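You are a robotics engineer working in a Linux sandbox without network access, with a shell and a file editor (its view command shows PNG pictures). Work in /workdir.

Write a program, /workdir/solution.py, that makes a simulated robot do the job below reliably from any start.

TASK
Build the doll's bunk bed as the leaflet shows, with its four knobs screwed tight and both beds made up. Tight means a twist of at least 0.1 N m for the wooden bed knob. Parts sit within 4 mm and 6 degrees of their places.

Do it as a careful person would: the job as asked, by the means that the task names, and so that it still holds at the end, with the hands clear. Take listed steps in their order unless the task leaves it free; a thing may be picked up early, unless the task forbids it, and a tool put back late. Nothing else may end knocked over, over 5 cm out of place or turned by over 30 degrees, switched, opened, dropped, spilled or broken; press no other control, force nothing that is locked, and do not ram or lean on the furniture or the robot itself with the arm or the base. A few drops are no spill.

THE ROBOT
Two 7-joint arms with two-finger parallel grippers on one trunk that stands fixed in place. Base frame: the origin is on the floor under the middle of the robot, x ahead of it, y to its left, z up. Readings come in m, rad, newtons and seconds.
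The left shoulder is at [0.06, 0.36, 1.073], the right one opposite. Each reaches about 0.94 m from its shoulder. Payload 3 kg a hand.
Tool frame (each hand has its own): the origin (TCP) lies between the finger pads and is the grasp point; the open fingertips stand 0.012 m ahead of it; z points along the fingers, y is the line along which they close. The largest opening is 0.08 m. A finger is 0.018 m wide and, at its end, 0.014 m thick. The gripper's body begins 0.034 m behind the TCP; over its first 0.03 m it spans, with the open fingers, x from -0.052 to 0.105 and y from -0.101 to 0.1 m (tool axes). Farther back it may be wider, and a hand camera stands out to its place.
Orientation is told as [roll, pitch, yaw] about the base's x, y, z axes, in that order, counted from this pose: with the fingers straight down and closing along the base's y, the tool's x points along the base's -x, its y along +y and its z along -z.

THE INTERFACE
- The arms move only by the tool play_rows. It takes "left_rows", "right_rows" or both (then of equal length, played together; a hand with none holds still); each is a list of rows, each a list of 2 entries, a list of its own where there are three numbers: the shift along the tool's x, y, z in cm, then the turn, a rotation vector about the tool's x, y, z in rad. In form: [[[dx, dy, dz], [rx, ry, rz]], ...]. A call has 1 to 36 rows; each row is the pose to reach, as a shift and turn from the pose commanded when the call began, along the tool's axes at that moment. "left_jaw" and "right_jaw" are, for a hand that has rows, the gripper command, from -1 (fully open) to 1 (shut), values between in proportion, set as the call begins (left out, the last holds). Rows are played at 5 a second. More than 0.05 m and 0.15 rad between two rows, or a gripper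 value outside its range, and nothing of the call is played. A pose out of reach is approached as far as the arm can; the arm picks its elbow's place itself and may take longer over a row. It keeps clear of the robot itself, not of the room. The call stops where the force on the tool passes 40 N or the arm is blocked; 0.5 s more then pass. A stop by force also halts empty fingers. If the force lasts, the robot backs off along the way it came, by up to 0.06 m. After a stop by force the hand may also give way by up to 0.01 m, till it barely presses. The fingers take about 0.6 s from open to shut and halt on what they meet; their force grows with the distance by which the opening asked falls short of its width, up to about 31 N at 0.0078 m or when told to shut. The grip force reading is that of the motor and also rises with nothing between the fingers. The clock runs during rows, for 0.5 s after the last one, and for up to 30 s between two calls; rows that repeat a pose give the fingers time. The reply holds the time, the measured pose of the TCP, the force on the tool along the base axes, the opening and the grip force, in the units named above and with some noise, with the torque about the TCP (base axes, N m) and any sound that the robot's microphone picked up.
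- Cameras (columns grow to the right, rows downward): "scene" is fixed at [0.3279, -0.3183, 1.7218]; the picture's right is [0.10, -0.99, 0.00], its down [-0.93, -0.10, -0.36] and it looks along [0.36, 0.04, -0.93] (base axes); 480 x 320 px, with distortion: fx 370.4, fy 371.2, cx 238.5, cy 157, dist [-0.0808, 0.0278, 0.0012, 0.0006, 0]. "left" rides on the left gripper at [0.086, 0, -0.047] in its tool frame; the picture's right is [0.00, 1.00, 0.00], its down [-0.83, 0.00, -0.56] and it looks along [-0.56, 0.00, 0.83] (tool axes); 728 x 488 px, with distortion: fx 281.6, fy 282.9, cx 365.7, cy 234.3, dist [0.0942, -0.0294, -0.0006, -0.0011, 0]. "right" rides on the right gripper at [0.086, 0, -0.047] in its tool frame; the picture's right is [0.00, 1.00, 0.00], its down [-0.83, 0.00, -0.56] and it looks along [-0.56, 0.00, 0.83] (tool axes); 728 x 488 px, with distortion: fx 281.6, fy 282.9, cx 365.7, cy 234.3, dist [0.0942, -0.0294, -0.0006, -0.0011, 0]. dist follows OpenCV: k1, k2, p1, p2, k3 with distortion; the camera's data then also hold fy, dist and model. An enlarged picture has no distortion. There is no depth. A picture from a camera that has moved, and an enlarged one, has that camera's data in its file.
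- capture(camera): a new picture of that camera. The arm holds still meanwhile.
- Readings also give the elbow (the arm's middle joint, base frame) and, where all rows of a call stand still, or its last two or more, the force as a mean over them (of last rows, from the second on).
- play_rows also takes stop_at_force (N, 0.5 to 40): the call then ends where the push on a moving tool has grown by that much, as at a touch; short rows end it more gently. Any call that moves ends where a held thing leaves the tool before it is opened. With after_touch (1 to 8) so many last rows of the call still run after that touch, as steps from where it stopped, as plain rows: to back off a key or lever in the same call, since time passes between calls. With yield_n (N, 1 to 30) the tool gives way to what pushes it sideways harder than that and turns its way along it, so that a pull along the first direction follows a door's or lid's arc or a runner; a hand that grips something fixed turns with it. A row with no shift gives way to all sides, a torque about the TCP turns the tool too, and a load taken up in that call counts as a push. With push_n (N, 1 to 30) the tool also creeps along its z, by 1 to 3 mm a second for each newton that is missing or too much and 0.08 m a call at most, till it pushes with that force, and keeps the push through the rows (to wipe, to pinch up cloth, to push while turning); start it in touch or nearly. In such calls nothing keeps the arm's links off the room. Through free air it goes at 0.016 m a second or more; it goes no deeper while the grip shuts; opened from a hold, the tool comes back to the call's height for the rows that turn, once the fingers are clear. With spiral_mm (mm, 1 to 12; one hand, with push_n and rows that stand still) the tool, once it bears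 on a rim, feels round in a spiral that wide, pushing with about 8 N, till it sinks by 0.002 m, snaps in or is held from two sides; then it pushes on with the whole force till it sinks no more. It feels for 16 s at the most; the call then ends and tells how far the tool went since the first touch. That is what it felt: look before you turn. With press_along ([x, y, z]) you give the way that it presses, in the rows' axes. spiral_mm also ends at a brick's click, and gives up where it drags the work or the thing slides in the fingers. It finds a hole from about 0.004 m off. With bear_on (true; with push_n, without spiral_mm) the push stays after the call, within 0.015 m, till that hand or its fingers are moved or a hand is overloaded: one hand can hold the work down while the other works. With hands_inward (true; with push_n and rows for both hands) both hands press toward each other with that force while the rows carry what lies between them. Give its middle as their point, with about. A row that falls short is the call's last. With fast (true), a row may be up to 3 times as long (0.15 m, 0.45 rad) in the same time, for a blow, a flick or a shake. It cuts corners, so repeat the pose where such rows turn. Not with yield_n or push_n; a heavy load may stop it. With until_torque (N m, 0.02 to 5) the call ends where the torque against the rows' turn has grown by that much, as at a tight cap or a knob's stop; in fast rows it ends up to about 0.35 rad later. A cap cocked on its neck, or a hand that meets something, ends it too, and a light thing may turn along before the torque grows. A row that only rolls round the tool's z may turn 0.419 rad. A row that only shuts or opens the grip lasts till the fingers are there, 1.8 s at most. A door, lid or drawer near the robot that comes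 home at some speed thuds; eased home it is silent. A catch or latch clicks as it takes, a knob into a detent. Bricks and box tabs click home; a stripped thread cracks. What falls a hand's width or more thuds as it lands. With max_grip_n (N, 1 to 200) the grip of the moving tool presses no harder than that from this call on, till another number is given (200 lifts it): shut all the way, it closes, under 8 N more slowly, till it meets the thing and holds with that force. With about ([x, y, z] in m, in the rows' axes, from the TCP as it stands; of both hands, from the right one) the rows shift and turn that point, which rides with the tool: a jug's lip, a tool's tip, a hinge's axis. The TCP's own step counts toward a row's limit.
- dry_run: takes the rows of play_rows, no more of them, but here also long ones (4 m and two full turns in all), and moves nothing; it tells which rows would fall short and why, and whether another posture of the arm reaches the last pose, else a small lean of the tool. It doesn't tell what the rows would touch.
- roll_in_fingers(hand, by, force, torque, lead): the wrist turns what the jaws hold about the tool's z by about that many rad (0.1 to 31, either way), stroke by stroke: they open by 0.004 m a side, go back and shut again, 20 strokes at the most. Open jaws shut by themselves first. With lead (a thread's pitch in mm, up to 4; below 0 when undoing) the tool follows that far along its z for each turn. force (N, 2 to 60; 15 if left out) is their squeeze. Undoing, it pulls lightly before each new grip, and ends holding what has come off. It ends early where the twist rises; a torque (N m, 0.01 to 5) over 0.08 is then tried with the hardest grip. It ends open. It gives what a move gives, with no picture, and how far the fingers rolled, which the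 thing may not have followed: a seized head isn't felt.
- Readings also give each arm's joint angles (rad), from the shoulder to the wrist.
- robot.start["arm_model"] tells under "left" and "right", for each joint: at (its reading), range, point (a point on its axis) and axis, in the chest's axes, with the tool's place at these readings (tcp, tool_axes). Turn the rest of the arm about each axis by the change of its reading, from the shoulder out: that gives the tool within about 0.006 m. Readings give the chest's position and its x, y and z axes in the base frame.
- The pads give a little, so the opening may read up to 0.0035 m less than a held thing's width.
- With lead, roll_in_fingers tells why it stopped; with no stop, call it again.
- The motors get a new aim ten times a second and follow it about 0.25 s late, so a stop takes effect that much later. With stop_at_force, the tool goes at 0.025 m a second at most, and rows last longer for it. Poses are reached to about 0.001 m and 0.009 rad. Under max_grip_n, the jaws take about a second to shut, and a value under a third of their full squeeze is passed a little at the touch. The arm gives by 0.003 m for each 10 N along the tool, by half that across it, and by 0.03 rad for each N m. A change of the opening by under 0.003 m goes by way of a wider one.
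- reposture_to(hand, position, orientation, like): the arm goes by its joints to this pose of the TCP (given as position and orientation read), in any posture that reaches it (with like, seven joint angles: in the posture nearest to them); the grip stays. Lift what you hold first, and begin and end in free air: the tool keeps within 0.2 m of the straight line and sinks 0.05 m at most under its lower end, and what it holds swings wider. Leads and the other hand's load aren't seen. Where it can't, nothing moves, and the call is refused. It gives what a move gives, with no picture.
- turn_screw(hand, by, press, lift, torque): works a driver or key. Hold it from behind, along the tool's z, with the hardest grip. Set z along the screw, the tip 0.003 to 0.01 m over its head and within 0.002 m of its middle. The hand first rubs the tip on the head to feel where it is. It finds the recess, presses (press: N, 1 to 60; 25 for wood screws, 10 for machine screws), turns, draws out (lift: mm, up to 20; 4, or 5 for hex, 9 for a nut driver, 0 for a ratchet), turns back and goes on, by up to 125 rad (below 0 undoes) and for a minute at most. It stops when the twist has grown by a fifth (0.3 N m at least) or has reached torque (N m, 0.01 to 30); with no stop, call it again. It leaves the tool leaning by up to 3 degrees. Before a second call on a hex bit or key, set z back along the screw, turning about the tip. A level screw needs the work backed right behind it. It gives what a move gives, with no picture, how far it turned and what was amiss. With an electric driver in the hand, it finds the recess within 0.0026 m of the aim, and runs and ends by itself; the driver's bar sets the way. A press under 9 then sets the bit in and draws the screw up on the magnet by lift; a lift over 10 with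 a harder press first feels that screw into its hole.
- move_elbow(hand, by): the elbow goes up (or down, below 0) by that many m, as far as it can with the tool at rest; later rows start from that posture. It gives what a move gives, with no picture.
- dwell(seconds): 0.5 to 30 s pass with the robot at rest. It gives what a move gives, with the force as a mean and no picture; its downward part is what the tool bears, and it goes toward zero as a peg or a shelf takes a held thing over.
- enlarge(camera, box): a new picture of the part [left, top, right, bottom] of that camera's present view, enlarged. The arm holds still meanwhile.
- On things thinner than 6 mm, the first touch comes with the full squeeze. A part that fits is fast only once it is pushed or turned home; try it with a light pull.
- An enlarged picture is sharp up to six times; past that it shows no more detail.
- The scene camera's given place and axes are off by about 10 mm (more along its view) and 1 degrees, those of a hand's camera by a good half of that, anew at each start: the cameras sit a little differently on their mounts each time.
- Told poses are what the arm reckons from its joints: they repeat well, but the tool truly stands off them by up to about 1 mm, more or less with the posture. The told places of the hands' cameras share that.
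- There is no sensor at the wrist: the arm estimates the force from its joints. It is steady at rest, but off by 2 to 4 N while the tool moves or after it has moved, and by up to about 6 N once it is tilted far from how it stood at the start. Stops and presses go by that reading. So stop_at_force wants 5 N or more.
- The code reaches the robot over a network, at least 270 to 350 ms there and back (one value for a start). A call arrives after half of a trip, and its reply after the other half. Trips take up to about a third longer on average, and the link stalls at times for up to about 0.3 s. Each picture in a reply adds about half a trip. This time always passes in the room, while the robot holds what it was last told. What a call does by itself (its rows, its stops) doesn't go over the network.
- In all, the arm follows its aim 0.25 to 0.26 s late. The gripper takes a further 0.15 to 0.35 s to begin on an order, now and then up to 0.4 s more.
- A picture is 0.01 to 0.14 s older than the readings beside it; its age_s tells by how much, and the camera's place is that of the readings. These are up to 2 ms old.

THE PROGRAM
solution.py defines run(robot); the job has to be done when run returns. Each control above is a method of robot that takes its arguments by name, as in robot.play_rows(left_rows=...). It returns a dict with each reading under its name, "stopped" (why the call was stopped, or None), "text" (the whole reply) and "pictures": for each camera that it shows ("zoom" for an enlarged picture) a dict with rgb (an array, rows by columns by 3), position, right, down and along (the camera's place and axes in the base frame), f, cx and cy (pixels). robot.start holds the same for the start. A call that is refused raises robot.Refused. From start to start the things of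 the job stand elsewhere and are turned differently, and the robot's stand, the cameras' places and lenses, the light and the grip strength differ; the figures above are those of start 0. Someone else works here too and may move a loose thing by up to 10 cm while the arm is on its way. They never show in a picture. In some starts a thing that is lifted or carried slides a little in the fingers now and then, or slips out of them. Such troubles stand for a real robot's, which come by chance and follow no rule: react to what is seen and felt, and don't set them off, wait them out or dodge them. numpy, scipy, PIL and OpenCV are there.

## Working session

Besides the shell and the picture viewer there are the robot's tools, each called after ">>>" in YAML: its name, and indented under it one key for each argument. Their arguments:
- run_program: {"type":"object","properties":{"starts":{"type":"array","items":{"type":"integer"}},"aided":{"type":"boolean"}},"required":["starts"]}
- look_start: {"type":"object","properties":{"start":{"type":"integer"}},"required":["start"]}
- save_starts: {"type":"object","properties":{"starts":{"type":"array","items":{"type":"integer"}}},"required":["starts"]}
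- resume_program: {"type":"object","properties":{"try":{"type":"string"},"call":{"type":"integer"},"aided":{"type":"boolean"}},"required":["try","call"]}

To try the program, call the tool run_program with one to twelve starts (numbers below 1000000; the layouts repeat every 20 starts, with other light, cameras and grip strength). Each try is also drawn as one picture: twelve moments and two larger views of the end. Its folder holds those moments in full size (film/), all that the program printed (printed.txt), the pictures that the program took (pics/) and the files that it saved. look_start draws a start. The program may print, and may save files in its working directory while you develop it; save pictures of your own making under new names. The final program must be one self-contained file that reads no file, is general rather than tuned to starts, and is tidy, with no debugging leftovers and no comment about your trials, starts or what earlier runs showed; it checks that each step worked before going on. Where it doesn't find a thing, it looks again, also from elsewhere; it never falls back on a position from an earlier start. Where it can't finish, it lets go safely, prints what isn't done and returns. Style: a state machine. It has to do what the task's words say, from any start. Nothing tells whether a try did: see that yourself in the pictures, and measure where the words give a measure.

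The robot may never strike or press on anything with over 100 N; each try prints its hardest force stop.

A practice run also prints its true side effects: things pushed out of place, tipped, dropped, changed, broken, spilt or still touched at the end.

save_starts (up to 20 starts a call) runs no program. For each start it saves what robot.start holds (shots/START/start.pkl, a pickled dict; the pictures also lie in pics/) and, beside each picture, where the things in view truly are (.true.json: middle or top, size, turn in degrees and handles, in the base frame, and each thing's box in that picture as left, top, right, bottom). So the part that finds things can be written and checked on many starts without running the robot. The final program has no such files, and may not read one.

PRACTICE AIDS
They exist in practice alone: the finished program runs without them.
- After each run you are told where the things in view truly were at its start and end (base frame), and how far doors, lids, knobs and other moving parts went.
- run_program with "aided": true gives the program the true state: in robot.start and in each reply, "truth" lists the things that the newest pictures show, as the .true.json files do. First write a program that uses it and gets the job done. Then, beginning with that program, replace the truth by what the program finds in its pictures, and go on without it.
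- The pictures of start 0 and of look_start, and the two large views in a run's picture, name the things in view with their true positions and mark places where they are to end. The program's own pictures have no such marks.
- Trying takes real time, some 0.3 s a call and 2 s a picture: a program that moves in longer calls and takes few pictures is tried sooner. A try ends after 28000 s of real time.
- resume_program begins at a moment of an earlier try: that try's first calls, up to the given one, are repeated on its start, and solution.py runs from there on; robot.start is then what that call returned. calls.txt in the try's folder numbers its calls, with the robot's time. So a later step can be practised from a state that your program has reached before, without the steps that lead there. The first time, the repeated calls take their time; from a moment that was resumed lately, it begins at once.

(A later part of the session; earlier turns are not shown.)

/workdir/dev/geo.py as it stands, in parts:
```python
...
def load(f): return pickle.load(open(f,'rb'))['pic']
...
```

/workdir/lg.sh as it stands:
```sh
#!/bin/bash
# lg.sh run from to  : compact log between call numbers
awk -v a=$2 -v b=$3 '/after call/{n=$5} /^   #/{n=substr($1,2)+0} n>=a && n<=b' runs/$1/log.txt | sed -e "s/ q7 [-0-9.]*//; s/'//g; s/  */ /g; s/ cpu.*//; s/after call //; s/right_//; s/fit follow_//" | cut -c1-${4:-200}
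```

```bash
cd /workdir && ./lg.sh 015_start4 0 2000 170 | grep -v "^ match\|^ part .* v\[[0-9]*, " | head -150
```

```text
== find_board 0 step mattress/15
 #1 t=4.9 l 17 {} [-685. 266.4 374. ] wr 28 w 80.0 F [-1.1, -1.3, -1.9] Tz -0.06 
== calibrate_camera 1 step mattress/15
 #2 t=10.7 r 10 {} [-211.8 10.1 282.9] wr -34 w 80.0 F [-1.5, -1.1, -0.9] Tz -0.12 
 #4 t=13.6 r 8 {} [ 18.3 12.1 283. ] wr -12 w 80.0 F [-1.4, 0.4, -1.3] Tz -0.06 
 #6 t=16.4 r 7 {} [208.4 10.5 281.6] wr 0 w 80.0 F [-1.4, 0.3, 0.2] Tz -0.06 
 fit calibrate_camera board v[3, 5, 7] sup 0.89 [ 3.4 4. -0.2 0. 0. 0.2] moved [-14.6 -17.5 18.8 0. 0. 0.2]
 fit calibrate_camera board v[3, 5, 7] sup 0.89 [ 3.4 4. -0.2 0. 0. 0.2] moved [-0. -0. 0. 0. 0. 0.]
 #8 t=21.5 r 12 {} [ 37.4 14.2 189.8] wr 49 w 80.0 F [-0.2, 0.3, -0.6] Tz -0.02 
 #11 t=25.6 r 12 {} [ 2.5 36. 194.3] wr -14 w 80.0 F [-1.0, -0.8, 0.9] Tz -0.16 
 #14 t=30.4 r 15 {} [-46.3 25. 186.9] wr -98 w 80.0 F [-0.5, -0.7, -0.9] Tz -0.1 
 calibrate [ 1.3 -3.4 -1.1 0.2 0.1 0.3] [ 0.9 29.6 -0.3 0. 0. -0. ] 0.13
 fit calibrate_camera board v[3, 5, 7] sup 0.91 [ 0.8 -0.4 -0.3 0. 0. -0.1] moved [-2.6 -4.4 0. 0. 0. -0.2]
 bed lower frame v[3, 5, 7] sup 0.93 [ 1. 29.5 -0.1 0. 0. -0. ] moved [ 0.1 -0. 0.3 0. 0. -0. ]
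== choose 16 step mattress/15
== approach 16 step mattress/15
 #17 t=48.8 r 20 {jaw: -0.95} [200.1 -12.3 77. ] wr 76 w 80.0 F [-2.3, 0.2, 0.5] Tz -0.06 
 #18 t=50.6 r 5 {jaw: -0.95} [226.3 -15.8 60.1] wr 92 w 80.0 F [0.9, -0.1, 0.7] Tz -0.11 
 part mattress v[19] sup 0.99 [226.5 -14.9 -0.3 0. 0. -0. ] moved [ 0.4 0.5 0. 0. 0. -0.1]
== grasp 19 step mattress/15
 #20 t=52.1 r 1 {} [225.8 -15.3 50.6] wr 93 w 80.0 F [0.8, 0.7, -0.5] Tz -0.08 
 #21 t=54.3 r 7 {stop_at_force: 8} [226.7 -14.7 22.6] wr 93 w 80.0 F [1.0, 0.0, 1.2] Tz 0.03 
 #22 t=57.1 r 1 {max_grip_n: 10, jaw: 1.0} [226.8 -14.8 22.8] wr 93 w 55.7 F [0.9, 0.1, 1.1] Tz -0.02 
 #23 t=58.7 r 4 {} [226.8 -14.4 51.8] wr 93 w 55.7 F [-1.1, 0.2, -1.0] Tz -0.18 
== carry 23 step mattress/15
 #24 t=61.5 r 10 {} [ 1.6 29.7 71.8] wr 76 w 55.7 F [-1.0, 0.5, -0.7] Tz -0.06 
== align 24 step mattress/15
 bed lower frame v[25] sup 0.95 [ 1.5 30.3 -0.4 0. 0. -0.1] moved [ 0.6 0.8 -0. 0. 0. -0. ]
 held mattress v[25] sup 0.99 [ 1.4 30.3 49. 0. 0.1 0.1] moved [0.2 0.6 0.4 0. 0.1 0.1]
 #26 t=63.2 r 1 {} [ 1.6 29.8 71.6] wr 75 w 55.7 F [-1.0, 0.3, -0.4] Tz -0.01 
 #27 t=64.6 r 3 {stop_at_force: 8} [ 2. 30.5 60. ] wr 76 w 55.7 F [0.0, -0.5, 1.5] Tz -0.01 
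 bed lower frame v[28] sup 0.95 [ 1.4 29.9 -0.4 0. 0. -0. ] moved [-0.1 -0.4 -0.1 0. 0. 0.1]
 held mattress v[28] sup 0.97 [ 1.6 30.4 37.2 -0.3 -0.2 0. ] moved [-0.4 -0.6 -0.1 -0. 0. -0. ]
== seat 28 step mattress/15
 #29 t=67.3 r 6 {stop_at_force: 6} [ 2.1 29.7 44.3] wr 76 w 55.7 F [-1.7, -0.6, 3.4] Tz -0.07 
== release 29 step mattress/15
 #30 t=68.5 r 1 {jaw: -0.7} [ 2.1 29.8 44.2] wr 76 w 67.6 F [-1.5, -0.1, 4.0] Tz -0.07 
 #31 t=70.3 r 5 {} [ 1.2 29.8 77.8] wr 76 w 67.6 F [-0.4, 0.1, -0.3] Tz -0.19 
== check 31 step mattress/15
 bed lower frame v[32] sup 0.97 [ 1.5 30.1 -0.7 0. 0. -0. ] moved [ 0.1 0.1 -0.4 0. 0. -0. ]
 fit check mattress v[32] sup 0.95 [ 1.8 29.8 20.3 0. 0. 0. ] moved [ 0.3 -0.3 0. 0. 0. 0.1]
== choose 32 step blue pillow/14
== approach 32 step blue pillow/14
 #33 t=74.0 r 11 {jaw: -0.6} [353.2 -16.3 58.9] wr 99 w 64.7 F [0.0, 0.2, -1.3] Tz -0.12 
 part blue pillow v[34] sup 0.85 [ 353.2 -15.1 -0.3 -0. -0. -180. ] moved [-0.3 -0.6 0. 0. 0. -0.2]
== grasp 34 step blue pillow/14
 #35 t=75.5 r 1 {} [352.9 -15.1 48.9] wr 98 w 64.7 F [0.3, 0.7, -1.0] Tz -0.06 
 #36 t=78.2 r 9 {stop_at_force: 8} [353.3 -15. 15.2] wr 99 w 64.4 F [-0.2, 0.3, 0.2] Tz 0.0 
 #37 t=81.7 r 1 {max_grip_n: 6, jaw: 1.0} [353.3 -15. 15.2] wr 99 w 43.8 F [-0.3, -0.4, 1.1] Tz 0.0 
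 #38 t=83.3 r 4 {} [353.1 -15.9 43.3] wr 99 w 43.8 F [1.4, 0.6, -2.7] Tz -0.17 
== carry 38 step blue pillow/14
 #39 t=87.1 r 15 {} [-56.1 29.8 66.6] wr 71 w 43.8 F [-0.2, 1.8, -1.3] Tz -0.12 
== align 39 step blue pillow/14
 bed lower frame v[40] sup 0.97 [ 1.7 30.1 -1.1 0. 0. -0. ] moved [ 0.1 0. -0.7 0. 0. -0. ]
 held blue pillow v[40] sup 0.90 [ -56.7 29.8 51.2 -0.1 0. -180. ] moved [ 0.5 0. 0.1 -0. -0. -0. ]
== seat 40 step blue pillow/14
 #41 t=89.5 r 5 {stop_at_force: 6} [-56.1 30. 58.1] wr 71 w 43.8 F [-0.3, 1.2, -1.2] Tz 0.08 
== release 41 step blue pillow/14
 #42 t=91.4 r 1 {jaw: -0.4} [-56. 29.8 58.1] wr 71 w 56.0 F [-0.6, 1.3, -1.5] Tz 0.09 
 #43 t=93.2 r 5 {} [-55.4 30.2 96. ] wr 71 w 56.0 F [0.3, 0.3, -3.6] Tz -0.16 
== check 43 step blue pillow/14
 bed lower frame v[44] sup 0.98 [ 0.4 29.9 -0.8 0. 0. -0. ] moved [-1.3 -0.2 -0.5 0. 0. 0. ]
 fit check blue pillow v[44] sup 0.85 [ -55.9 30.2 42.2 -0. -0. -179.7] moved [-1.7 -0.2 0. 0. 0. 0.4]
== choose 44 step post/13
== approach 44 step post/13
 #45 t=98.8 r 20 {jaw: 0.15} [-159.7 114.1 141.2] wr -33 w 33.9 F [-0.6, 0.0, 0.4] Tz -0.09 
 part post v[46] sup 0.95 [-159. 114.7 1.7 0. 0. -0.5] moved [0. 0.2 0. 0. 0. 1.4]
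== grasp 46 step post/13
 #47 t=100.3 r 1 {} [-158.8 115.4 131.1] wr -31 w 33.9 F [0.4, 0.4, 0.1] Tz 0.11 
 #48 t=103.5 r 12 {stop_at_force: 8} [-158.7 113.6 87. ] wr -31 w 33.9 F [-0.1, -0.3, 0.4] Tz -0.01 
 #49 t=104.9 r 1 {max_grip_n: 200, jaw: 1.0} [-159. 113.8 86.8] wr -31 w 13.6 F [-1.1, -0.3, 0.0] Tz -0.04 
 #50 t=106.5 r 4 {} [-158.5 114. 116.4] wr -31 w 13.3 F [-0.2, -0.2, -2.8] Tz -0.25 
== carry 50 step post/13
 #51 t=109.5 r 11 {} [ 89.7 68.4 136.5] wr -10 w 13.3 F [0.2, 0.4, 0.3] Tz -0.01 
== align 51 step post/13
 bed lower frame v[52] sup 0.76 [ 1.2 29.5 -0.6 0. 0. -0.1] moved [ 0.8 -0.3 -0.3 0. 0. -0. ]
 held post v[52] sup 0.95 [90.2 69.2 51.9 0. -0.1 0. ] moved [ 0.1 -0.2 0.5 -0.2 0.1 -0. ]
 #53 t=111.2 r 1 {} [ 89.7 66.6 136.4] wr -10 w 13.3 F [-0.2, 0.4, -0.4] Tz 0.01 
 #54 t=112.4 r 2 {stop_at_force: 8} [ 89.4 66.5 129.1] wr -10 w 13.3 F [-1.6, -0.5, 0.0] Tz 0.03 
 bed lower frame v[55] sup 0.73 [ 0.9 29.4 -0.6 0. 0. -0.1] moved [-0.3 -0.2 -0.3 0. 0. -0. ]
 held post v[55] sup 0.96 [90. 67.1 44.7 -0.1 -0.1 0.1] moved [-0. -0.2 0.3 -0.1 0.1 -0. ]
== seat 55 step post/13
 #56 t=115.6 r 8 {stop_at_force: 6} [ 89.4 66.5 109.3] wr -10 w 13.3 F [-1.0, 0.7, 0.0] Tz -0.08 stopped in row 8 (right hand): the force on the tool changed by as much a
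== release 56 step post/13
 #57 t=117.0 r 1 {jaw: 0.35} [ 89.4 66.5 109.2] wr -10 w 26.4 F [-1.1, 0.5, -0.2] Tz -0.08 
 #58 t=119.0 r 6 {} [ 89.7 65.9 174.3] wr -10 w 26.4 F [-0.5, 0.2, -0.4] Tz -0.1 
== check 58 step post/13
 bed lower frame v[59] sup 0.75 [ 0.6 29.2 -0.3 0. 0. 0.1] moved [-0.3 -0.2 0. 0. 0. 0.2]
 fit check post v[59] sup 0.96 [89.6 67.3 24.8 -0. 0. -0.4] moved [ 0. -0.1 0. -0. 0. -0.5]
== choose 59 step post/12
== approach 59 step post/12
 #60 t=122.8 r 10 {jaw: 0.15} [-219.9 115.8 131.3] wr -38 w 34.5 F [-0.1, 0.6, -0.5] Tz -0.19 
 part post v[61] sup 0.96 [-219. 114.6 1.7 0. 0. -0.8] moved [ 0.4 -0.2 0. 0. 0. 0.6]
== grasp 61 step post/12
 #62 t=124.3 r 1 {} [-218.6 113.8 120.8] wr -37 w 34.5 F [-0.1, 0.7, 0.9] Tz -0.02 
 #63 t=126.9 r 9 {stop_at_force: 8} [-219.1 114.9 86.9] wr -37 w 34.5 F [-0.7, 0.4, 0.4] Tz 0.0 
 #64 t=128.5 r 1 {max_grip_n: 200, jaw: 1.0} [-219.1 114.9 87. ] wr -37 w 13.3 F [-0.6, 0.4, 0.4] Tz -0.01 
 #65 t=130.1 r 4 {} [-219.1 114.8 117.2] wr -37 w 13.3 F [-1.4, -0.3, -1.6] Tz -0.24 
== carry 65 step post/12
 #66 t=132.5 r 8 {} [-87.3 67.4 136.3] wr -23 w 13.3 F [-0.6, 0.1, 1.9] Tz 0.1 
== align 66 step post/12
 bed lower frame v[67] sup 0.80 [ 0.9 29.4 -0.5 0. 0. 0.1] moved [ 0.2 0.2 -0.2 0. 0. -0. ]
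 held post v[67] sup 0.96 [-87.6 66.7 51.4 -0.2 0.6 0.5] moved [ 0.3 -0.3 0.4 -0.2 0.2 -0. ]
 #68 t=134.1 r 1 {} [-89.3 68. 135.9] wr -24 w 13.3 F [0.1, -0.3, 0.3] Tz -0.08 
 #69 t=135.3 r 2 {stop_at_force: 8} [-88.8 67.5 130.7] wr -24 w 13.3 F [0.5, 0.8, -0.1] Tz 0.03 
 bed lower frame v[70] sup 0.87 [ 0.6 29.6 -0.7 0. 0. 0.1] moved [-0.3 0.2 -0.4 0. 0. 0. ]
 held post v[70] sup 0.98 [-88.2 66.6 45.8 -0.3 -0. -0.2] moved [-0. -0.1 -0.1 -0. 0.1 -0. ]
== seat 70 step post/12
 #71 t=138.4 r 8 {stop_at_force: 6} [-88.4 67.7 110. ] wr -23 w 13.3 F [-1.4, 2.0, 1.0] Tz -0.09 stopped in row 8 (right hand): the force on the tool changed by as much a
== release 71 step post/12
 #72 t=140.1 r 1 {jaw: 0.35} [-88.3 67.8 110. ] wr -23 w 26.1 F [-1.3, 1.7, 0.6] Tz -0.07 
 #73 t=142.1 r 6 {} [-88.8 67.7 174.2] wr -23 w 26.1 F [0.3, 1.8, -0.5] Tz -0.13 
== check 73 step post/12
 bed lower frame v[74] sup 0.81 [ 1.1 29.5 -0.6 0. 0. -0.2] moved [ 0.5 -0.1 -0.2 0. 0. -0.3]
 fit check post v[74] sup 0.95 [-87.6 67.7 24.7 -0.1 -0. 0.3] moved [ 0.2 -0. 0.3 -0.1 -0. 0.5]
== choose 74 step post/11
== approach 74 step post/11
 #75 t=145.1 r 7 {jaw: 0.15} [-279.9 115.6 131.4] wr -43 w 34.2 F [-0.1, 0.4, 0.6] Tz 0.04 
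 part post v[76] sup 0.98 [-279.1 114.5 1.7 0. 0. -0.7] moved [ 0.5 -0.3 0. 0. 0. 0.9]
== grasp 76 step post/11
 #77 t=146.6 r 1 {} [-278.5 113.6 121.2] wr -43 w 34.2 F [0.1, 0.5, 2.3] Tz 0.17 
 #78 t=149.2 r 9 {stop_at_force: 8} [-280. 114.6 86.6] wr -42 w 34.2 F [0.1, 0.5, 1.6] Tz 0.0 
 #79 t=150.6 r 1 {max_grip_n: 200, jaw: 1.0} [-279.8 114.6 86.8] wr -42 w 13.3 F [0.3, 0.3, 1.2] Tz 0.02 
 #80 t=152.2 r 4 {} [-279.1 114.8 116.5] wr -42 w 13.3 F [1.1, 0.4, -2.5] Tz -0.17 
== carry 80 step post/11
 #81 t=156.8 r 19 {} [ 89.9 -8.3 136. ] wr -6 w 13.3 F [-1.5, 0.1, -0.6] Tz -0.09 
== align 81 step post/11
 bed lower frame v[82] sup 0.92 [ 0.8 29.9 -0.3 0. 0. -0.1] moved [-0.3 0.4 0. 0. 0. 0.1]
 held post v[82] sup 0.90 [90.6 -8.3 50.8 0.2 -0.3 -0.5] moved [ 0.3 -0.1 -0. -0. 0. 0. ]
 #83 t=158.4 r 1 {} [ 89.9 -8.5 134.8] wr -6 w 13.3 F [-0.6, -1.0, -1.4] Tz 0.01 
 #84 t=159.4 r 1 {stop_at_force: 8} [ 89.2 -7.5 131.2] wr -6 w 13.3 F [0.1, -1.1, -0.5] Tz -0.05 
 bed lower frame v[85] sup 0.95 [ 1.1 29.4 -0.2 0. 0. -0.1] moved [ 0.3 -0.4 0.1 0. 0. -0. ]
 held post v[85] sup 0.95 [89.7 -7.9 46.1 -0.2 0.2 0. ] moved [ 0.5 -0. 0.1 -0.1 -0. 0. ]
== seat 85 step post/11
 #86 t=162.9 r 8 {stop_at_force: 6} [ 88.7 -8.9 109.9] wr -6 w 13.3 F [-1.0, -0.4, -0.7] Tz 0.0 stopped in row 8 (right hand): the force on the tool changed by as much as
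== release 86 step post/11
 #87 t=164.6 r 1 {jaw: 0.35} [ 88.7 -8.9 109.9] wr -6 w 26.1 F [-0.8, -0.8, -0.5] Tz -0.08 
 #88 t=166.6 r 6 {} [ 89. -9.6 174.5] wr -6 w 26.1 F [-1.9, 0.6, 0.1] Tz -0.07 
== check 88 step post/11
 bed lower frame v[89] sup 0.94 [ 0.4 29.5 -0.4 0. 0. -0.2] moved [-0.7 0. -0. 0. 0. -0.1]
 fit check post v[89] sup 0.90 [89.4 -8.9 24.7 0. 0. 0.2] moved [ 0.2 -0. 0.1 0. 0. 0.4]
== choose 89 step post/10
== approach 89 step post/10
 #90 t=171.2 r 14 {jaw: 0.15} [-339.8 115.8 131.5] wr -43 w 34.2 F [0.7, -0.1, 0.2] Tz -0.12 
 part post v[91] sup 0.97 [-339. 114.7 1.7 0. 0. 0.3] moved [ 0.9 -0.4 0. 0. 0. -4.1]
== grasp 91 step post/10
 #92 t=172.7 r 1 {} [-339.1 115.1 121.2] wr -47 w 34.2 F [0.1, 0.5, 0.6] Tz -0.02 
 #93 t=175.3 r 9 {stop_at_force: 8} [-339.3 115. 87.1] wr -47 w 34.2 F [0.5, 0.6, -0.7] Tz -0.2 
 #94 t=176.7 r 1 {max_grip_n: 200, jaw: 1.0} [-339.3 115. 87.2] wr -47 w 13.3 F [0.5, 0.3, -0.7] Tz -0.22 
 #95 t=178.3 r 4 {} [-338.8 114.3 116.7] wr -47 w 13.3 F [-0.8, -0.1, -2.5] Tz -0.27 
```

```bash
cd /workdir && grep -h "roll_in_fingers" runs/*/log.txt | cut -c150-520; grep -h "until_torque" runs/018_start3/log.txt | grep stopped | cut -c130-400; cat runs/018_start3/printed.txt | tail -5; grep -h -i "twist\|finger_force" runs/013_start0/printed.txt | head -20 | cut -c1-300; python -c "
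import json;d=json.load(open('shots/3/pics/000_scene.true.json')) if 0 else None
import glob;print(glob.glob('shots/3/*')+glob.glob('shots/3/pics/*'))"
```

```text
1.9] Tz -0.11 the twist at the wrist rose to the torque asked for ['fingers rolled: 0.035', 'strokes: 2']
1.7] Tz 0.08 the twist at the wrist rose to the torque asked for ['fingers rolled: 0.681', 'strokes: 3']
, -2.7] Tz -0.11 the twist at the wrist rose to the torque asked for ['fingers rolled: 0.681', 'strokes: 2']
 -1.0] Tz -0.09 the twist at the wrist rose to the torque asked for ['fingers rolled: 0.017', 'strokes: 2']
4 (right hand): the torque grew by the amount asked; the commanded pose is now the measured one 
1 (right hand): the torque grew by the amount asked; the commanded pose is now the measured one 
row 21 (left hand): the torque grew by the amount asked; the commanded pose is now the measured one 
ow 22 (left hand): the torque grew by the amount asked; the commanded pose is now the measured one 
The bunk bed is built.
t 1003.3 calls 421 cpu 9
['fingers rolled: 1.274', 'strokes: 2', 'stopped: the twist at the wrist rose to the torque asked for'] {'frame': -46.0, ' post': -48.0, ' knob': 99.0}
['shots/3/start.pkl', 'shots/3/pics', 'shots/3/pics/000_scene.png', 'shots/3/pics/000_left.json', 'shots/3/pics/000_left.png', 'shots/3/pics/000_scene.json', 'shots/3/pics/000_scene.true.json', 'shots/3/pics/000_right.true.json', 'shots/3/pics/000_right.png', 'shots/3/pics/000_left.true.json', 'shots/3/pics/000_right.json']
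```

```bash
cd /workdir && ls runs/013_start0 runs/011_start0 | head -40; grep -v "^move" runs/013_start0/printed.txt | cut -c1-220 | tail -70
```

```text
runs/011_start0:
calls.txt
film
film.png
pics
printed.txt
solution.py

runs/013_start0:
calls.txt
film
film.png
pics
printed.txt
solution.py
turn 0.3 None got 17.5 Fz -0.2 Tz [0.09] 0.09 0.021 {'frame': -45.0, ' post': -50.0, ' knob': -123.0} []
turn -0.08 None got -4.6 Fz -0.9 Tz [0.0] 0.0 0.021 {'frame': -45.0, ' post': -46.0, ' knob': -118.0} []
turn 0 None got 0.1 Fz 3.9 Tz [0.0] 0.0 0.021 {'frame': -45.0, ' post': -46.0, ' knob': -118.0} []
turn 1.75 None got 99.9 Fz 4.8 Tz [0.08, 0.03, 0.05, 0.01, 0.01] 0.036 0.021 {'frame': -45.0, ' post': -47.0, ' knob': 142.0} []
turn 0.06 None got 3.8 Fz 5.1 Tz [0.12, 0.08, 0.08, 0.1] 0.095 0.021 {'frame': -45.0, ' post': -47.0, ' knob': 138.0} []
turn 0.06 None got 3.2 Fz 4.1 Tz [0.11, 0.07, 0.09, 0.09] 0.09 0.021 {'frame': -45.0, ' post': -47.0, ' knob': 135.0} []
turn 0.06 None got 3.4 Fz 4.1 Tz [0.18, 0.19, 0.16, 0.18] 0.178 0.021 {'frame': -45.0, ' post': -47.0, ' knob': 132.0} []
turn 0.06 None got 3.4 Fz 4.3 Tz [0.19, 0.15, 0.17, 0.17] 0.17 0.021 {'frame': -45.0, ' post': -47.0, ' knob': 128.0} []
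turn 0.06 None got 3.5 Fz 3.1 Tz [0.17, 0.16, 0.14, 0.1] 0.143 0.021 {'frame': -45.0, ' post': -47.0, ' knob': 125.0} []
turn 0.06 None got 3.1 Fz 3.1 Tz [0.19, 0.14, 0.13, 0.18] 0.16 0.021 {'frame': -45.0, ' post': -47.0, ' knob': 122.0} []
turn 0.06 None got 3.1 Fz 3.2 Tz [0.18, 0.16, 0.19, 0.18] 0.178 0.021 {'frame': -45.0, ' post': -47.0, ' knob': 121.0} []
turn 0.06 None got 3.8 Fz 2.8 Tz [0.24, 0.24, 0.25, 0.25] 0.245 0.021 {'frame': -45.0, ' post': -47.0, ' knob': 120.0} []
turn 0 None got 0.0 Fz -0.2 Tz [0.04, 0.07, 0.08, 0.06] 0.062 0.03 {'frame': -45.0, ' post': -47.0, ' knob': 120.0} []
turn 0.7 0.2 got 35.7 Fz -0.9 Tz [-0.12, -0.08, -0.06] -0.087 0.0202 {'frame': -45.0, ' post': -47.0, ' knob': 107.0} ['stopped in row 8 (right hand): the torque grew by the amount asked; the commanded pose is now the me
turn -0.3 None got -17.8 Fz -1.2 Tz [0.03] 0.03 0.03 {'frame': -45.0, ' post': -47.0, ' knob': 107.0} []
turn 0.7 0.3 got 21.9 Fz 0.1 Tz [0.12, 0.14, 0.15] 0.137 0.0202 {'frame': -45.0, ' post': -47.0, ' knob': 102.0} ['stopped in row 7 (right hand): the torque grew by the amount asked; the commanded pose is now the me']
turn -0.3 None got -17.2 Fz -2.0 Tz [0.0] 0.0 0.03 {'frame': -45.0, ' post': -47.0, ' knob': 102.0} []
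turn 0.7 0.45 got 39.6 Fz 0.0 Tz [0.25, 0.21, 0.1] 0.187 0.0212 {'frame': -46.0, ' post': -47.0, ' knob': 100.0} []
turn -0.3 None got -17.0 Fz -0.2 Tz [0.03] 0.03 0.03 {'frame': -45.0, ' post': -47.0, ' knob': 100.0} []
['fingers rolled: 1.274', 'strokes: 2', 'stopped: the twist at the wrist rose to the torque asked for'] {'frame': -46.0, ' post': -48.0, ' knob': 99.0}
turn -0.04 None got -1.9 Fz 0.1 Tz [-0.09, -0.04, -0.01, 0.01] -0.032 0.0202 {'frame': -46.0, ' post': -48.0, ' knob': 99.0} []
turn -0.04 None got -1.8 Fz 0.8 Tz [-0.19, -0.18, -0.21, -0.19] -0.192 0.0202 {'frame': -46.0, ' post': -48.0, ' knob': 99.0} []
turn -0.04 None got -2.1 Fz 0.7 Tz [-0.22, -0.18, -0.21, -0.21] -0.205 0.0202 {'frame': -46.0, ' post': -48.0, ' knob': 101.0} []
turn -0.04 None got -2.4 Fz 0.8 Tz [-0.15, -0.16, -0.15, -0.13] -0.148 0.0202 {'frame': -46.0, ' post': -48.0, ' knob': 103.0} []
```

```bash
cd /workdir && python - <<'E'
import json
d=json.load(open('shots/3/pics/000_scene.true.json'))
print(type(d)); 
for x in (d if isinstance(d,list) else d.get('things',d))[:30]: print(str(x)[:260])
E
cat dev/p1.py | head -40; ls dev; grep -n "truth" runs/013_start0/solution.py | head
```

```text
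<class 'dict'>
{'name': 'upper bunk frame', 'centre': [0.898, -0.339, 0.737], 'size': [0.194, 0.092, 0.016], 'yaw': -45.0, 'tilt': 0, 'foot_top_z': [0.729, 0.745], 'box': [238, 74, 307, 132]}
{'name': 'bed post', 'centre': [0.488, 0.099, 0.788], 'size': [0.014, 0.014, 0.114], 'yaw': -45.0, 'tilt': 0, 'foot_top_z': [0.731, 0.845], 'box': [78, 206, 97, 220]}
{'name': 'bed post', 'centre': [0.53, 0.057, 0.788], 'size': [0.014, 0.014, 0.114], 'yaw': -45.0, 'tilt': 0, 'foot_top_z': [0.731, 0.845], 'box': [109, 200, 116, 207]}
{'name': 'bed post', 'centre': [0.573, 0.014, 0.788], 'size': [0.014, 0.014, 0.114], 'yaw': -45.0, 'tilt': 0, 'foot_top_z': [0.731, 0.845], 'box': [120, 177, 135, 193]}
{'name': 'bed post', 'centre': [0.615, -0.028, 0.788], 'size': [0.014, 0.014, 0.114], 'yaw': -45.0, 'tilt': 0, 'foot_top_z': [0.731, 0.845], 'box': [140, 164, 153, 181]}
{'name': 'doll mattress', 'centre': [0.795, -0.392, 0.74], 'size': [0.158, 0.056, 0.022], 'yaw': -45.0, 'tilt': 0, 'foot_top_z': [0.729, 0.751], 'box': [261, 112, 314, 148]}
{'name': 'blue doll pillow', 'centre': [0.885, -0.482, 0.737], 'size': [0.028, 0.044, 0.016], 'yaw': -45.0, 'tilt': 0, 'foot_top_z': [0.729, 0.745], 'box': [312, 104, 327, 119]}
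{'name': 'doll mattress', 'centre': [0.728, -0.46, 0.74], 'size': [0.158, 0.056, 0.022], 'yaw': -45.0, 'tilt': 0, 'foot_top_z': [0.729, 0.751], 'box': [322, 135, 337, 159]}
{'name': 'purple doll pillow', 'centre': [0.818, -0.549, 0.737], 'size': [0.028, 0.044, 0.016], 'yaw': -45.0, 'tilt': 0, 'foot_top_z': [0.729, 0.745], 'box': [334, 126, 350, 142]}
{'name': 'guard rail', 'centre': [0.467, -0.156, 0.749], 'size': [0.086, 0.007, 0.037], 'yaw': -45.0, 'tilt': 0, 'foot_top_z': [0.731, 0.768], 'box': [169, 230, 190, 248]}
{'name': 'bunk ladder', 'centre': [0.368, -0.064, 0.798], 'size': [0.036, 0.016, 0.137], 'yaw': -45.0, 'tilt': 0, 'foot_top_z': [0.729, 0.866], 'box': [120, 259, 149, 278]}
{'name': 'wooden bed knob', 'centre': [0.438, 0.049, 0.739], 'size': [0.022, 0.022, 0.02], 'yaw': -45.0, 'tilt': 0, 'foot_top_z': [0.729, 0.749], 'box': [103, 234, 113, 243]}
{'name': 'wooden bed knob', 'centre': [0.481, 0.007, 0.739], 'size': [0.022, 0.022, 0.02], 'yaw': -45.0, 'tilt': 0, 'foot_top_z': [0.729, 0.749], 'box': [122, 220, 132, 229]}
{'name': 'wooden bed knob', 'centre': [0.523, -0.035, 0.739], 'size': [0.022, 0.022, 0.02], 'yaw': -45.0, 'tilt': 0, 'foot_top_z': [0.729, 0.749], 'box': [141, 206, 151, 215]}
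{'name': 'wooden bed knob', 'centre': [0.566, -0.078, 0.739], 'size': [0.022, 0.022, 0.02], 'yaw': -45.0, 'tilt': 0, 'foot_top_z': [0.729, 0.749], 'box': [160, 194, 169, 203]}
{'name': 'lower bunk frame', 'centre': [0.668, -0.202, 0.749], 'size': [0.194, 0.092, 0.04], 'yaw': -45.0, 'tilt': 0, 'foot_top_z': [0.729, 0.769], 'box': [176, 132, 253, 197]}
exec(open('/workdir/dev/t.py').read())
st=pickle.load(open('/workdir/shots/0/start.pkl','rb'))
class R: start=st
job=Job(R); job.board=Thing(BOARD.model,BP,BOARD)
def T(k,u,v,z=0): return Thing(k.model,BP@shift(u,v,z),k)
job.built=[T(LOWER_FRAME,0,30)]
job.loose=[T(UPPER_FRAME,260,95),T(MATTRESS,225,-15),T(MATTRESS,225,-110),T(BLUE_PILLOW,352,-15),T(PURPLE_PILLOW,352,-110),T(GUARD_RAIL,-175,-80,2),T(LADDER,-310,-85)]+[T(POST,u,115,2) for u in(-340,-280,-220,-160)]+[T(KNOB,u,45) for u in(-340,-280,-220,-160)]
job.holders=[Thing(t.kind.holder,raised(t.pose,-t.kind.in_holder)) for t in job.loose if t.kind.holder]
def desc(p):
    l,y,w=job.right.attitude(p); return rel(p)[:3].round(0),'yaw',round(y+45),'lean',round(lean(p)),'wr',round(w)
while job.steps:
    t=time.time()
    try: job.choose()
    except Trouble as e: print(e); job.steps.pop(0); continue
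    print(job.step.kind.name,*desc(job.part.pose@job.move.hold),'->',*desc(job.goal@job.move.twin@job.move.hold),round(time.time()-t,1))
    job.part.pose=job.goal@job.move.twin
    if job.step.base is not BOARD: job.loose.remove(job.part); job.built.append(job.part)
    job.steps.pop(0)
for x in (-230,0,190): 
    p=looking_at(place(BP,(x,40,0)),390,45,72); print(*desc(p),job.right.reaches(p))
for y,s in ((150, 60), (90, 75), (10, 56)):
    p=looking_at(place(BP,(0,30,30)),245,y-45,s); print(*desc(p),job.right.reaches(p))
base.py
c0.npy
cal.pkl
e1.py
e10.py
e2.py
e3.py
e4.py
e5.py
e6.py
e7.py
e8.py
e9.py
g1.py
g2.py
g3.py
geo.py
p1.py
q1.py
q2.py
t.py
v1.py
v2.py
v3.py
v4.py
v5.py
v6.py
v7.py
v8.py
98:    def truth():
101:        t=r['truth']; t=t['things'] if isinstance(t,dict) else t
115:        print('turn',a,k.get('until_torque'),'got',round(np.degrees(Rot.from_matrix(R1.T@R).as_rotvec()[2]),1),'Fz',r['right_ft_force'][2],'Tz',T,round(np.mean(T),3),r['right_gripper_width'],truth(),extra(r))
127:    r=h.call('roll_in_fingers',hand='right',by=1.5,force=30,torque=0.3); print(extra(r),truth())
```

```bash
cd /workdir && for r in runs/015_start3 runs/015_start4 runs/015_start5 runs/014_start0 runs/014_start1 runs/014_start2; do echo $r; awk '/== choose/{exit} /match/' $r/log.txt | tail -n +8 | awk '{printf "%s:%s/%s  ", $2,($3+0>0?$3:$4),($3+0>0?$4:$5)} END{print ""}'; done; grep -h "follow_held" runs/01[5-8]*/log.txt | awk '{print $3,$4,$6,$7}' | sed 's/v\[[0-9]*\]//; s/sup//; s/\[.*//' | sort | awk '{k=$1; a[k]=a[k]" "$NF} END{for(k in a) print k,a[k]}'; ls runs/01[67]*/v*.pkl | tr '\n' ' '
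```

```text
runs/015_start3
upper:0.66/0.94  mattress:0.83/0.99  mattress:0.7/0.93  blue:0.78/0.9  purple:0.74/0.89  composite:0.73/0.96  composite:0.67/0.93  composite:0.66/0.93  composite:0.65/0.94  composite:0.6/0.92  composite:0.53/0.82  knob:0.83/0.94  knob:0.82/0.9  knob:0.79/0.92  knob:0.77/0.93  
runs/015_start4
upper:0.65/0.91  mattress:0.81/0.99  mattress:0.79/0.99  blue:0.75/0.89  purple:0.71/0.87  composite:0.7/0.94  composite:0.67/0.91  composite:0.68/0.95  composite:0.67/0.92  composite:0.64/0.93  composite:0.5/0.81  knob:0.86/0.94  knob:0.84/0.92  knob:0.81/0.92  knob:0.81/0.94  
runs/015_start5
upper:0.62/0.9  mattress:0.84/0.99  mattress:0.75/0.97  blue:0.76/0.9  purple:0.71/0.87  composite:0.76/0.96  composite:0.67/0.92  composite:0.63/0.91  composite:0.63/0.91  composite:0.62/0.87  composite:0.62/0.93  knob:0.87/0.95  knob:0.83/0.92  knob:0.8/0.91  knob:0.78/0.9  
runs/014_start0
upper:0.6/0.85  mattress:0.85/0.99  mattress:0.56/0.68  blue:0.67/0.78  purple:0.49/0.62  composite:0.75/0.97  composite:0.64/0.94  composite:0.63/0.88  composite:0.62/0.88  composite:0.62/0.88  composite:0.61/0.92  knob:0.76/0.82  knob:0.74/0.88  knob:0.74/0.82  knob:0.73/0.84  
runs/014_start1
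upper:0.63/0.89  mattress:0.84/0.99  mattress:0.7/0.88  blue:0.74/0.86  purple:0.6/0.75  composite:0.7/0.92  composite:0.67/0.91  composite:0.66/0.91  composite:0.65/0.94  composite:0.63/0.93  composite:0.51/0.78  knob:0.84/0.93  knob:0.83/0.9  knob:0.8/0.91  knob:0.77/0.91  
runs/014_start2
upper:0.67/0.92  mattress:0.83/0.99  mattress:0.8/0.99  blue:0.73/0.86  purple:0.71/0.89  composite:0.63/0.87  composite:0.64/0.87  composite:0.63/0.89  composite:0.63/0.94  composite:0.62/0.91  composite:0.44/0.72  knob:0.83/0.92  knob:0.79/0.9  knob:0.78/0.91  knob:0.76/0.91  
guard  0.86 0.96
purple  0.95 0.96
upper  0.83
mattress  0.96 0.97 0.97 0.97 0.98 0.98 0.98 0.99
knob  0.64 0.73 0.79 0.79 0.79 0.81 0.82 0.82 0.86 0.93 0.94 0.95 0.95
post  0.90 0.90 0.90 0.93 0.94 0.94 0.94 0.95 0.95 0.95 0.95 0.96 0.96 0.96 0.96 0.96 0.96 0.96 0.97 0.97 0.97 0.98
ladder  0.91 0.95
blue  0.85 0.90 0.90
runs/016_start3/v186.pkl runs/016_start3/v192.pkl runs/016_start3/v195.pkl runs/016_start3/v200.pkl runs/016_start3/v206.pkl runs/016_start3/v219.pkl runs/016_start3/v226.pkl runs/016_start3/v228.pkl runs/016_start3/v230.pkl runs/016_start3/v232.pkl runs/017_start3/v186.pkl runs/017_start3/v192.pkl runs/017_start3/v195.pkl runs/017_start3/v200.pkl runs/017_start3/v206.pkl runs/017_start3/v219.pkl runs/017_start3/v226.pkl 
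```

```bash
cd /workdir && ./lg.sh 017_start3 0 2000 170 | head -90
```

```text
== choose 184 step knob/5
== approach 184 step knob/6
 #185 t=438.5 r 14 {jaw: 0.0} [-162.4 46.4 62. ] wr -107 w 40.3 F [1.3, -0.2, 0.0] Tz 0.02 
 part knob v[186] sup 0.95 [-161.2 45.4 -1. 0. 0. 12.7] moved [ 0.9 -0.3 0. 0. 0. -0.2]
== grasp 186 step knob/6
 #187 t=440.1 r 1 {} [-161.4 45.1 51.4] wr -107 w 40.3 F [1.0, -0.6, -1.6] Tz 0.12 
 #188 t=442.5 r 8 {stop_at_force: 8} [-160.2 45.5 20.3] wr -107 w 40.3 F [0.1, 1.6, 0.1] Tz -0.06 
 #189 t=443.9 r 1 {max_grip_n: 200, jaw: 1.0} [-160.4 45.5 20.2] wr -107 w 20.9 F [0.4, 1.6, -1.2] Tz -0.06 
 #190 t=445.5 r 4 {} [-161.1 45.5 50.1] wr -107 w 20.9 F [1.3, -0.2, 0.9] Tz 0.02 
== carry 190 step knob/6
 #191 t=450.7 r 21 {} [222. 46.1 61.6] wr -11 w 20.5 F [1.3, 0.6, 0.2] Tz -0.09 
== align 191 step knob/6
 held knob v[192] sup 0.95 [221.6 45.5 40.7 -0. -0. 79.9] moved [ 0.1 0.4 0.3 0. -0. -0. ]
 #193 t=452.2 r 1 {} [222. 45.9 61.4] wr -11 w 20.5 F [1.4, 2.8, 0.4] Tz -0.18 
 #194 t=454.9 r 9 {stop_at_force: 8} [222.5 46.5 26. ] wr -11 w 20.5 F [-0.2, 1.3, 1.6] Tz -0.05 
 held knob v[195] sup 0.79 [222.2 46.1 5.6 -0. -0.1 80.4] moved [ 0.3 -0.1 0.5 -0. -0. 0. ]
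== seat 195 step knob/6
 #196 t=457.4 r 4 {stop_at_force: 6} [222.2 46.5 20. ] wr -11 w 20.5 F [0.3, 0.6, 1.6] Tz -0.1 stopped in row 4 (right hand): the force on the tool changed by as much as 
== release 196 step knob/6
 #197 t=458.8 r 1 {jaw: 0.2} [222.2 46.6 20. ] wr -11 w 31.5 F [0.3, 0.3, 1.7] Tz -0.08 
 #198 t=460.8 r 6 {} [222.3 46.1 77.1] wr -11 w 31.5 F [0.8, 1.5, 0.1] Tz -0.18 
== check 198 step knob/6
== choose 198 step knob/6
== approach 198 step knob/5
 #199 t=465.3 r 18 {jaw: 0.0} [222.2 45.7 58.8] wr 79 w 39.5 F [0.6, 0.8, 0.4] Tz -0.05 
 part knob v[200] sup 0.95 [221.8 46.7 -1. 0. 0. 79.9] moved [ 1.1 0.1 0. 0. 0. -0.2]
== grasp 200 step knob/5
 #201 t=466.9 r 1 {} [220.9 46.8 48.9] wr 79 w 39.5 F [0.8, 0.9, 3.6] Tz -0.08 
 #202 t=469.5 r 9 {stop_at_force: 8} [221.7 46.8 12.5] wr 79 w 39.5 F [0.5, 0.6, 1.8] Tz -0.06 
 #203 t=470.9 r 1 {max_grip_n: 200, jaw: 1.0} [221.8 46.7 12.3] wr 79 w 21.3 F [0.6, 1.6, 2.2] Tz -0.12 
 #204 t=472.5 r 4 {} [221.7 47. 42.1] wr 79 w 21.3 F [1.4, 1.0, 1.3] Tz 0.01 
== carry 204 step knob/5
 #205 t=476.7 r 17 {} [ 92.1 64.1 160.3] wr 148 w 20.9 F [1.8, 1.6, 1.0] Tz -0.13 
== align 205 step knob/5
 held knob v[206] sup 0.79 [ 91.7 64.2 146.8 0.7 -0. 158. ] moved [ 0.3 -0.1 -0.1 0. -0. 0. ]
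 bed upper frame v[206] sup 0.82 [ 1.4 28.7 114.1 0. 0. -2.1] moved [-0.3 0.1 0.2 0. 0. -0.3]
== seat 206 step knob/5
 #207 t=479.4 r 5 {stop_at_force: 6} [ 92.8 63.4 149.4] wr 148 w 20.9 F [0.5, 1.0, 5.0] Tz -0.02 
== run_down 207 step knob/5
 #208 t=482.8 r 13 {} [ 92.6 63.1 147.9] wr -150 w 20.9 F [2.4, 2.2, 3.9] Tz 0.08 
 #209 t=487.0 r 16 {jaw: 0.2} [ 91.9 63.2 146.7] wr 150 w 31.9 F [0.8, 1.8, 0.7] Tz -0.06 
 #210 t=491.4 r 16 {jaw: 1.0} [ 92.3 62.9 145.4] wr -150 w 21.7 F [0.8, 1.4, -0.9] Tz -0.05 
 #211 t=496.0 r 16 {jaw: 0.2} [ 91.9 62.9 149.9] wr 150 w 32.7 F [1.0, 2.5, 0.8] Tz -0.09 
 #212 t=500.4 r 16 {jaw: 1.0} [ 92.6 62.3 148.8] wr -150 w 20.5 F [0.7, 1.0, 0.3] Tz -0.04 
 #213 t=504.8 r 16 {jaw: 0.2} [ 92.3 63. 149.6] wr 151 w 31.5 F [1.5, 0.3, 2.4] Tz -0.07 
 #214 t=509.3 r 16 {jaw: 1.0} [ 91.8 63.1 148.5] wr -150 w 20.9 F [2.0, 1.9, 2.9] Tz 0.0 
 #215 t=513.5 r 16 {jaw: 0.2} [ 92.1 62.9 149.1] wr 151 w 31.9 F [0.1, 1.5, 0.7] Tz 0.02 
 #216 t=518.0 r 16 {jaw: 1.0} [ 92.1 62.8 147.8] wr -150 w 21.3 F [1.4, 1.2, 0.8] Tz -0.03 
== release 216 step knob/5
 #217 t=519.8 r 1 {jaw: 0.2} [ 92.1 62.9 147.9] wr -150 w 32.3 F [-0.2, 1.8, 0.9] Tz -0.01 
 #218 t=521.6 r 5 {} [ 92.8 62.4 189.3] wr -150 w 32.3 F [1.4, 2.4, 0.8] Tz -0.02 
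== check 218 step knob/5
 bed upper frame v[219] sup 0.91 [ 0.6 29. 113.2 0. 0. -1.6] moved [-0.8 0.3 -0.7 0. 0. 0.5]
 fit check knob v[219] sup 0.92 [ 90.9 64.6 133. 0. -0. 158.3] moved [-0.2 -0.2 0.9 -0. -0. -0.1]
== choose 219 step mattress/4
== tighten_knobs 219 step mattress/4
 #220 t=527.1 r 20 {} [117.7 37.4 185.1] wr 10 w 32.3 F [1.6, 1.6, 0.3] Tz -0.11 
 #221 t=530.5 r 13 {} [130.7 25.6 183.6] wr 90 w 32.3 F [3.2, 2.2, 0.8] Tz 0.01 
 #222 t=535.6 l 21 {left_jaw: 1.0} [-80.7 31.2 175.3] wr 41 w 0.0 F [0.0, -1.2, -0.6] Tz 0.16 
 #223 t=538.5 l 10 {stop_at_force: 6.0} [-80.3 31.6 145.6] wr 41 w 0.0 F [-0.2, 0.2, 0.2] Tz 0.27 stopped in row 10 (left hand): the force on the tool changed by as much 
 #224 t=540.5 l 6 {push_n: 10, bear_on: True} [-79.8 31.9 145.6] wr 41 w 0.0 F [-1.5, -0.8, 10.6] Tz 0.22 
 #225 t=543.4 r 10 {jaw: 0.05} [ 88.7 -11.2 172.5] wr 150 w 38.4 F [1.6, 1.4, 1.5] Tz 0.01 
 bed upper frame v[226] sup 0.88 [ 0.9 30.6 113.8 0. 0. -1.7] moved [ 0.3 1.6 -0.2 0. 0. -0. ]
 #227 t=545.3 r 1 {} [ 88.9 -10.5 169. ] wr 150 w 38.4 F [0.3, 2.4, -0.1] Tz 0.03 
 #228 t=547.3 r 6 {stop_at_force: 8} [ 88.4 -9.8 145.1] wr 150 w 38.4 F [2.1, 3.6, 0.5] Tz -0.04 
 #229 t=548.7 r 1 {max_grip_n: 200, jaw: 1.0} [ 88.6 -10. 145.4] wr 150 w 21.3 F [3.3, 0.7, 1.4] Tz -0.05 
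 #230 t=549.9 r 2 {} [ 88.7 -9.4 145.5] wr 154 w 21.3 F [1.9, -0.8, 0.3] Tz 0.0 
 #231 t=550.9 r 1 {} [ 89.1 -9.2 145.6] wr 154 w 21.3 F [0.0, -0.3, 4.7] Tz 0.0 
 #232 t=556.2 r 22 {until_torque: 0.22} [ 89.2 -9.8 144. ] wr -141 w 20.9 F [0.9, 2.4, 8.8] Tz -0.06 
 #233 t=558.0 r 1 {jaw: 0.2} [ 89.4 -9.3 144.3] wr -141 w 31.9 F [1.6, 1.7, 3.1] Tz -0.03 
 #234 t=561.4 r 13 {} [ 87.8 -8.6 141. ] wr 150 w 32.3 F [2.6, 2.9, 1.4] Tz -0.15 
 #235 t=562.4 r 1 {} [ 89.9 -11. 145.9] wr 149 w 31.9 F [0.8, 1.1, 0.4] Tz -0.1 
 #236 t=563.8 r 1 {max_grip_n: 200, jaw: 1.0} [ 89.5 -10.9 146.1] wr 150 w 21.3 F [0.6, 1.9, 0.3] Tz -0.1 
 #237 t=565.0 r 2 {} [ 89. -11. 146.] wr 154 w 21.3 F [1.4, 2.3, 0.1] Tz -0.07 
 #238 t=566.0 r 1 {} [ 89.4 -10.4 146. ] wr 154 w 21.3 F [0.4, 2.5, 4.0] Tz -0.04 
 #239 t=571.2 r 22 {until_torque: 0.22} [ 88.6 -9. 144.3] wr -141 w 20.9 F [-0.4, 3.6, 5.2] Tz 0.0 
 #240 t=573.1 r 1 {jaw: 0.2} [ 88.2 -8.9 144.6] wr -142 w 31.9 F [1.6, -0.5, 1.1] Tz 0.02 
 #241 t=576.7 r 13 {} [ 89.9 -11.3 141.9] wr 150 w 31.9 F [1.1, 0.8, 1.6] Tz -0.03 
 #242 t=577.7 r 1 {} [ 89.6 -10.8 144.1] wr 150 w 31.2 F [4.1, -1.8, -1.3] Tz -0.07 
 #243 t=579.1 r 1 {max_grip_n: 200, jaw: 1.0} [ 88.2 -9.8 145.2] wr 150 w 0.0 F [3.0, 2.2, 2.4] Tz -0.08 
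TROUBLE the fingers missed a knob
== recover 243 step mattress/4
```

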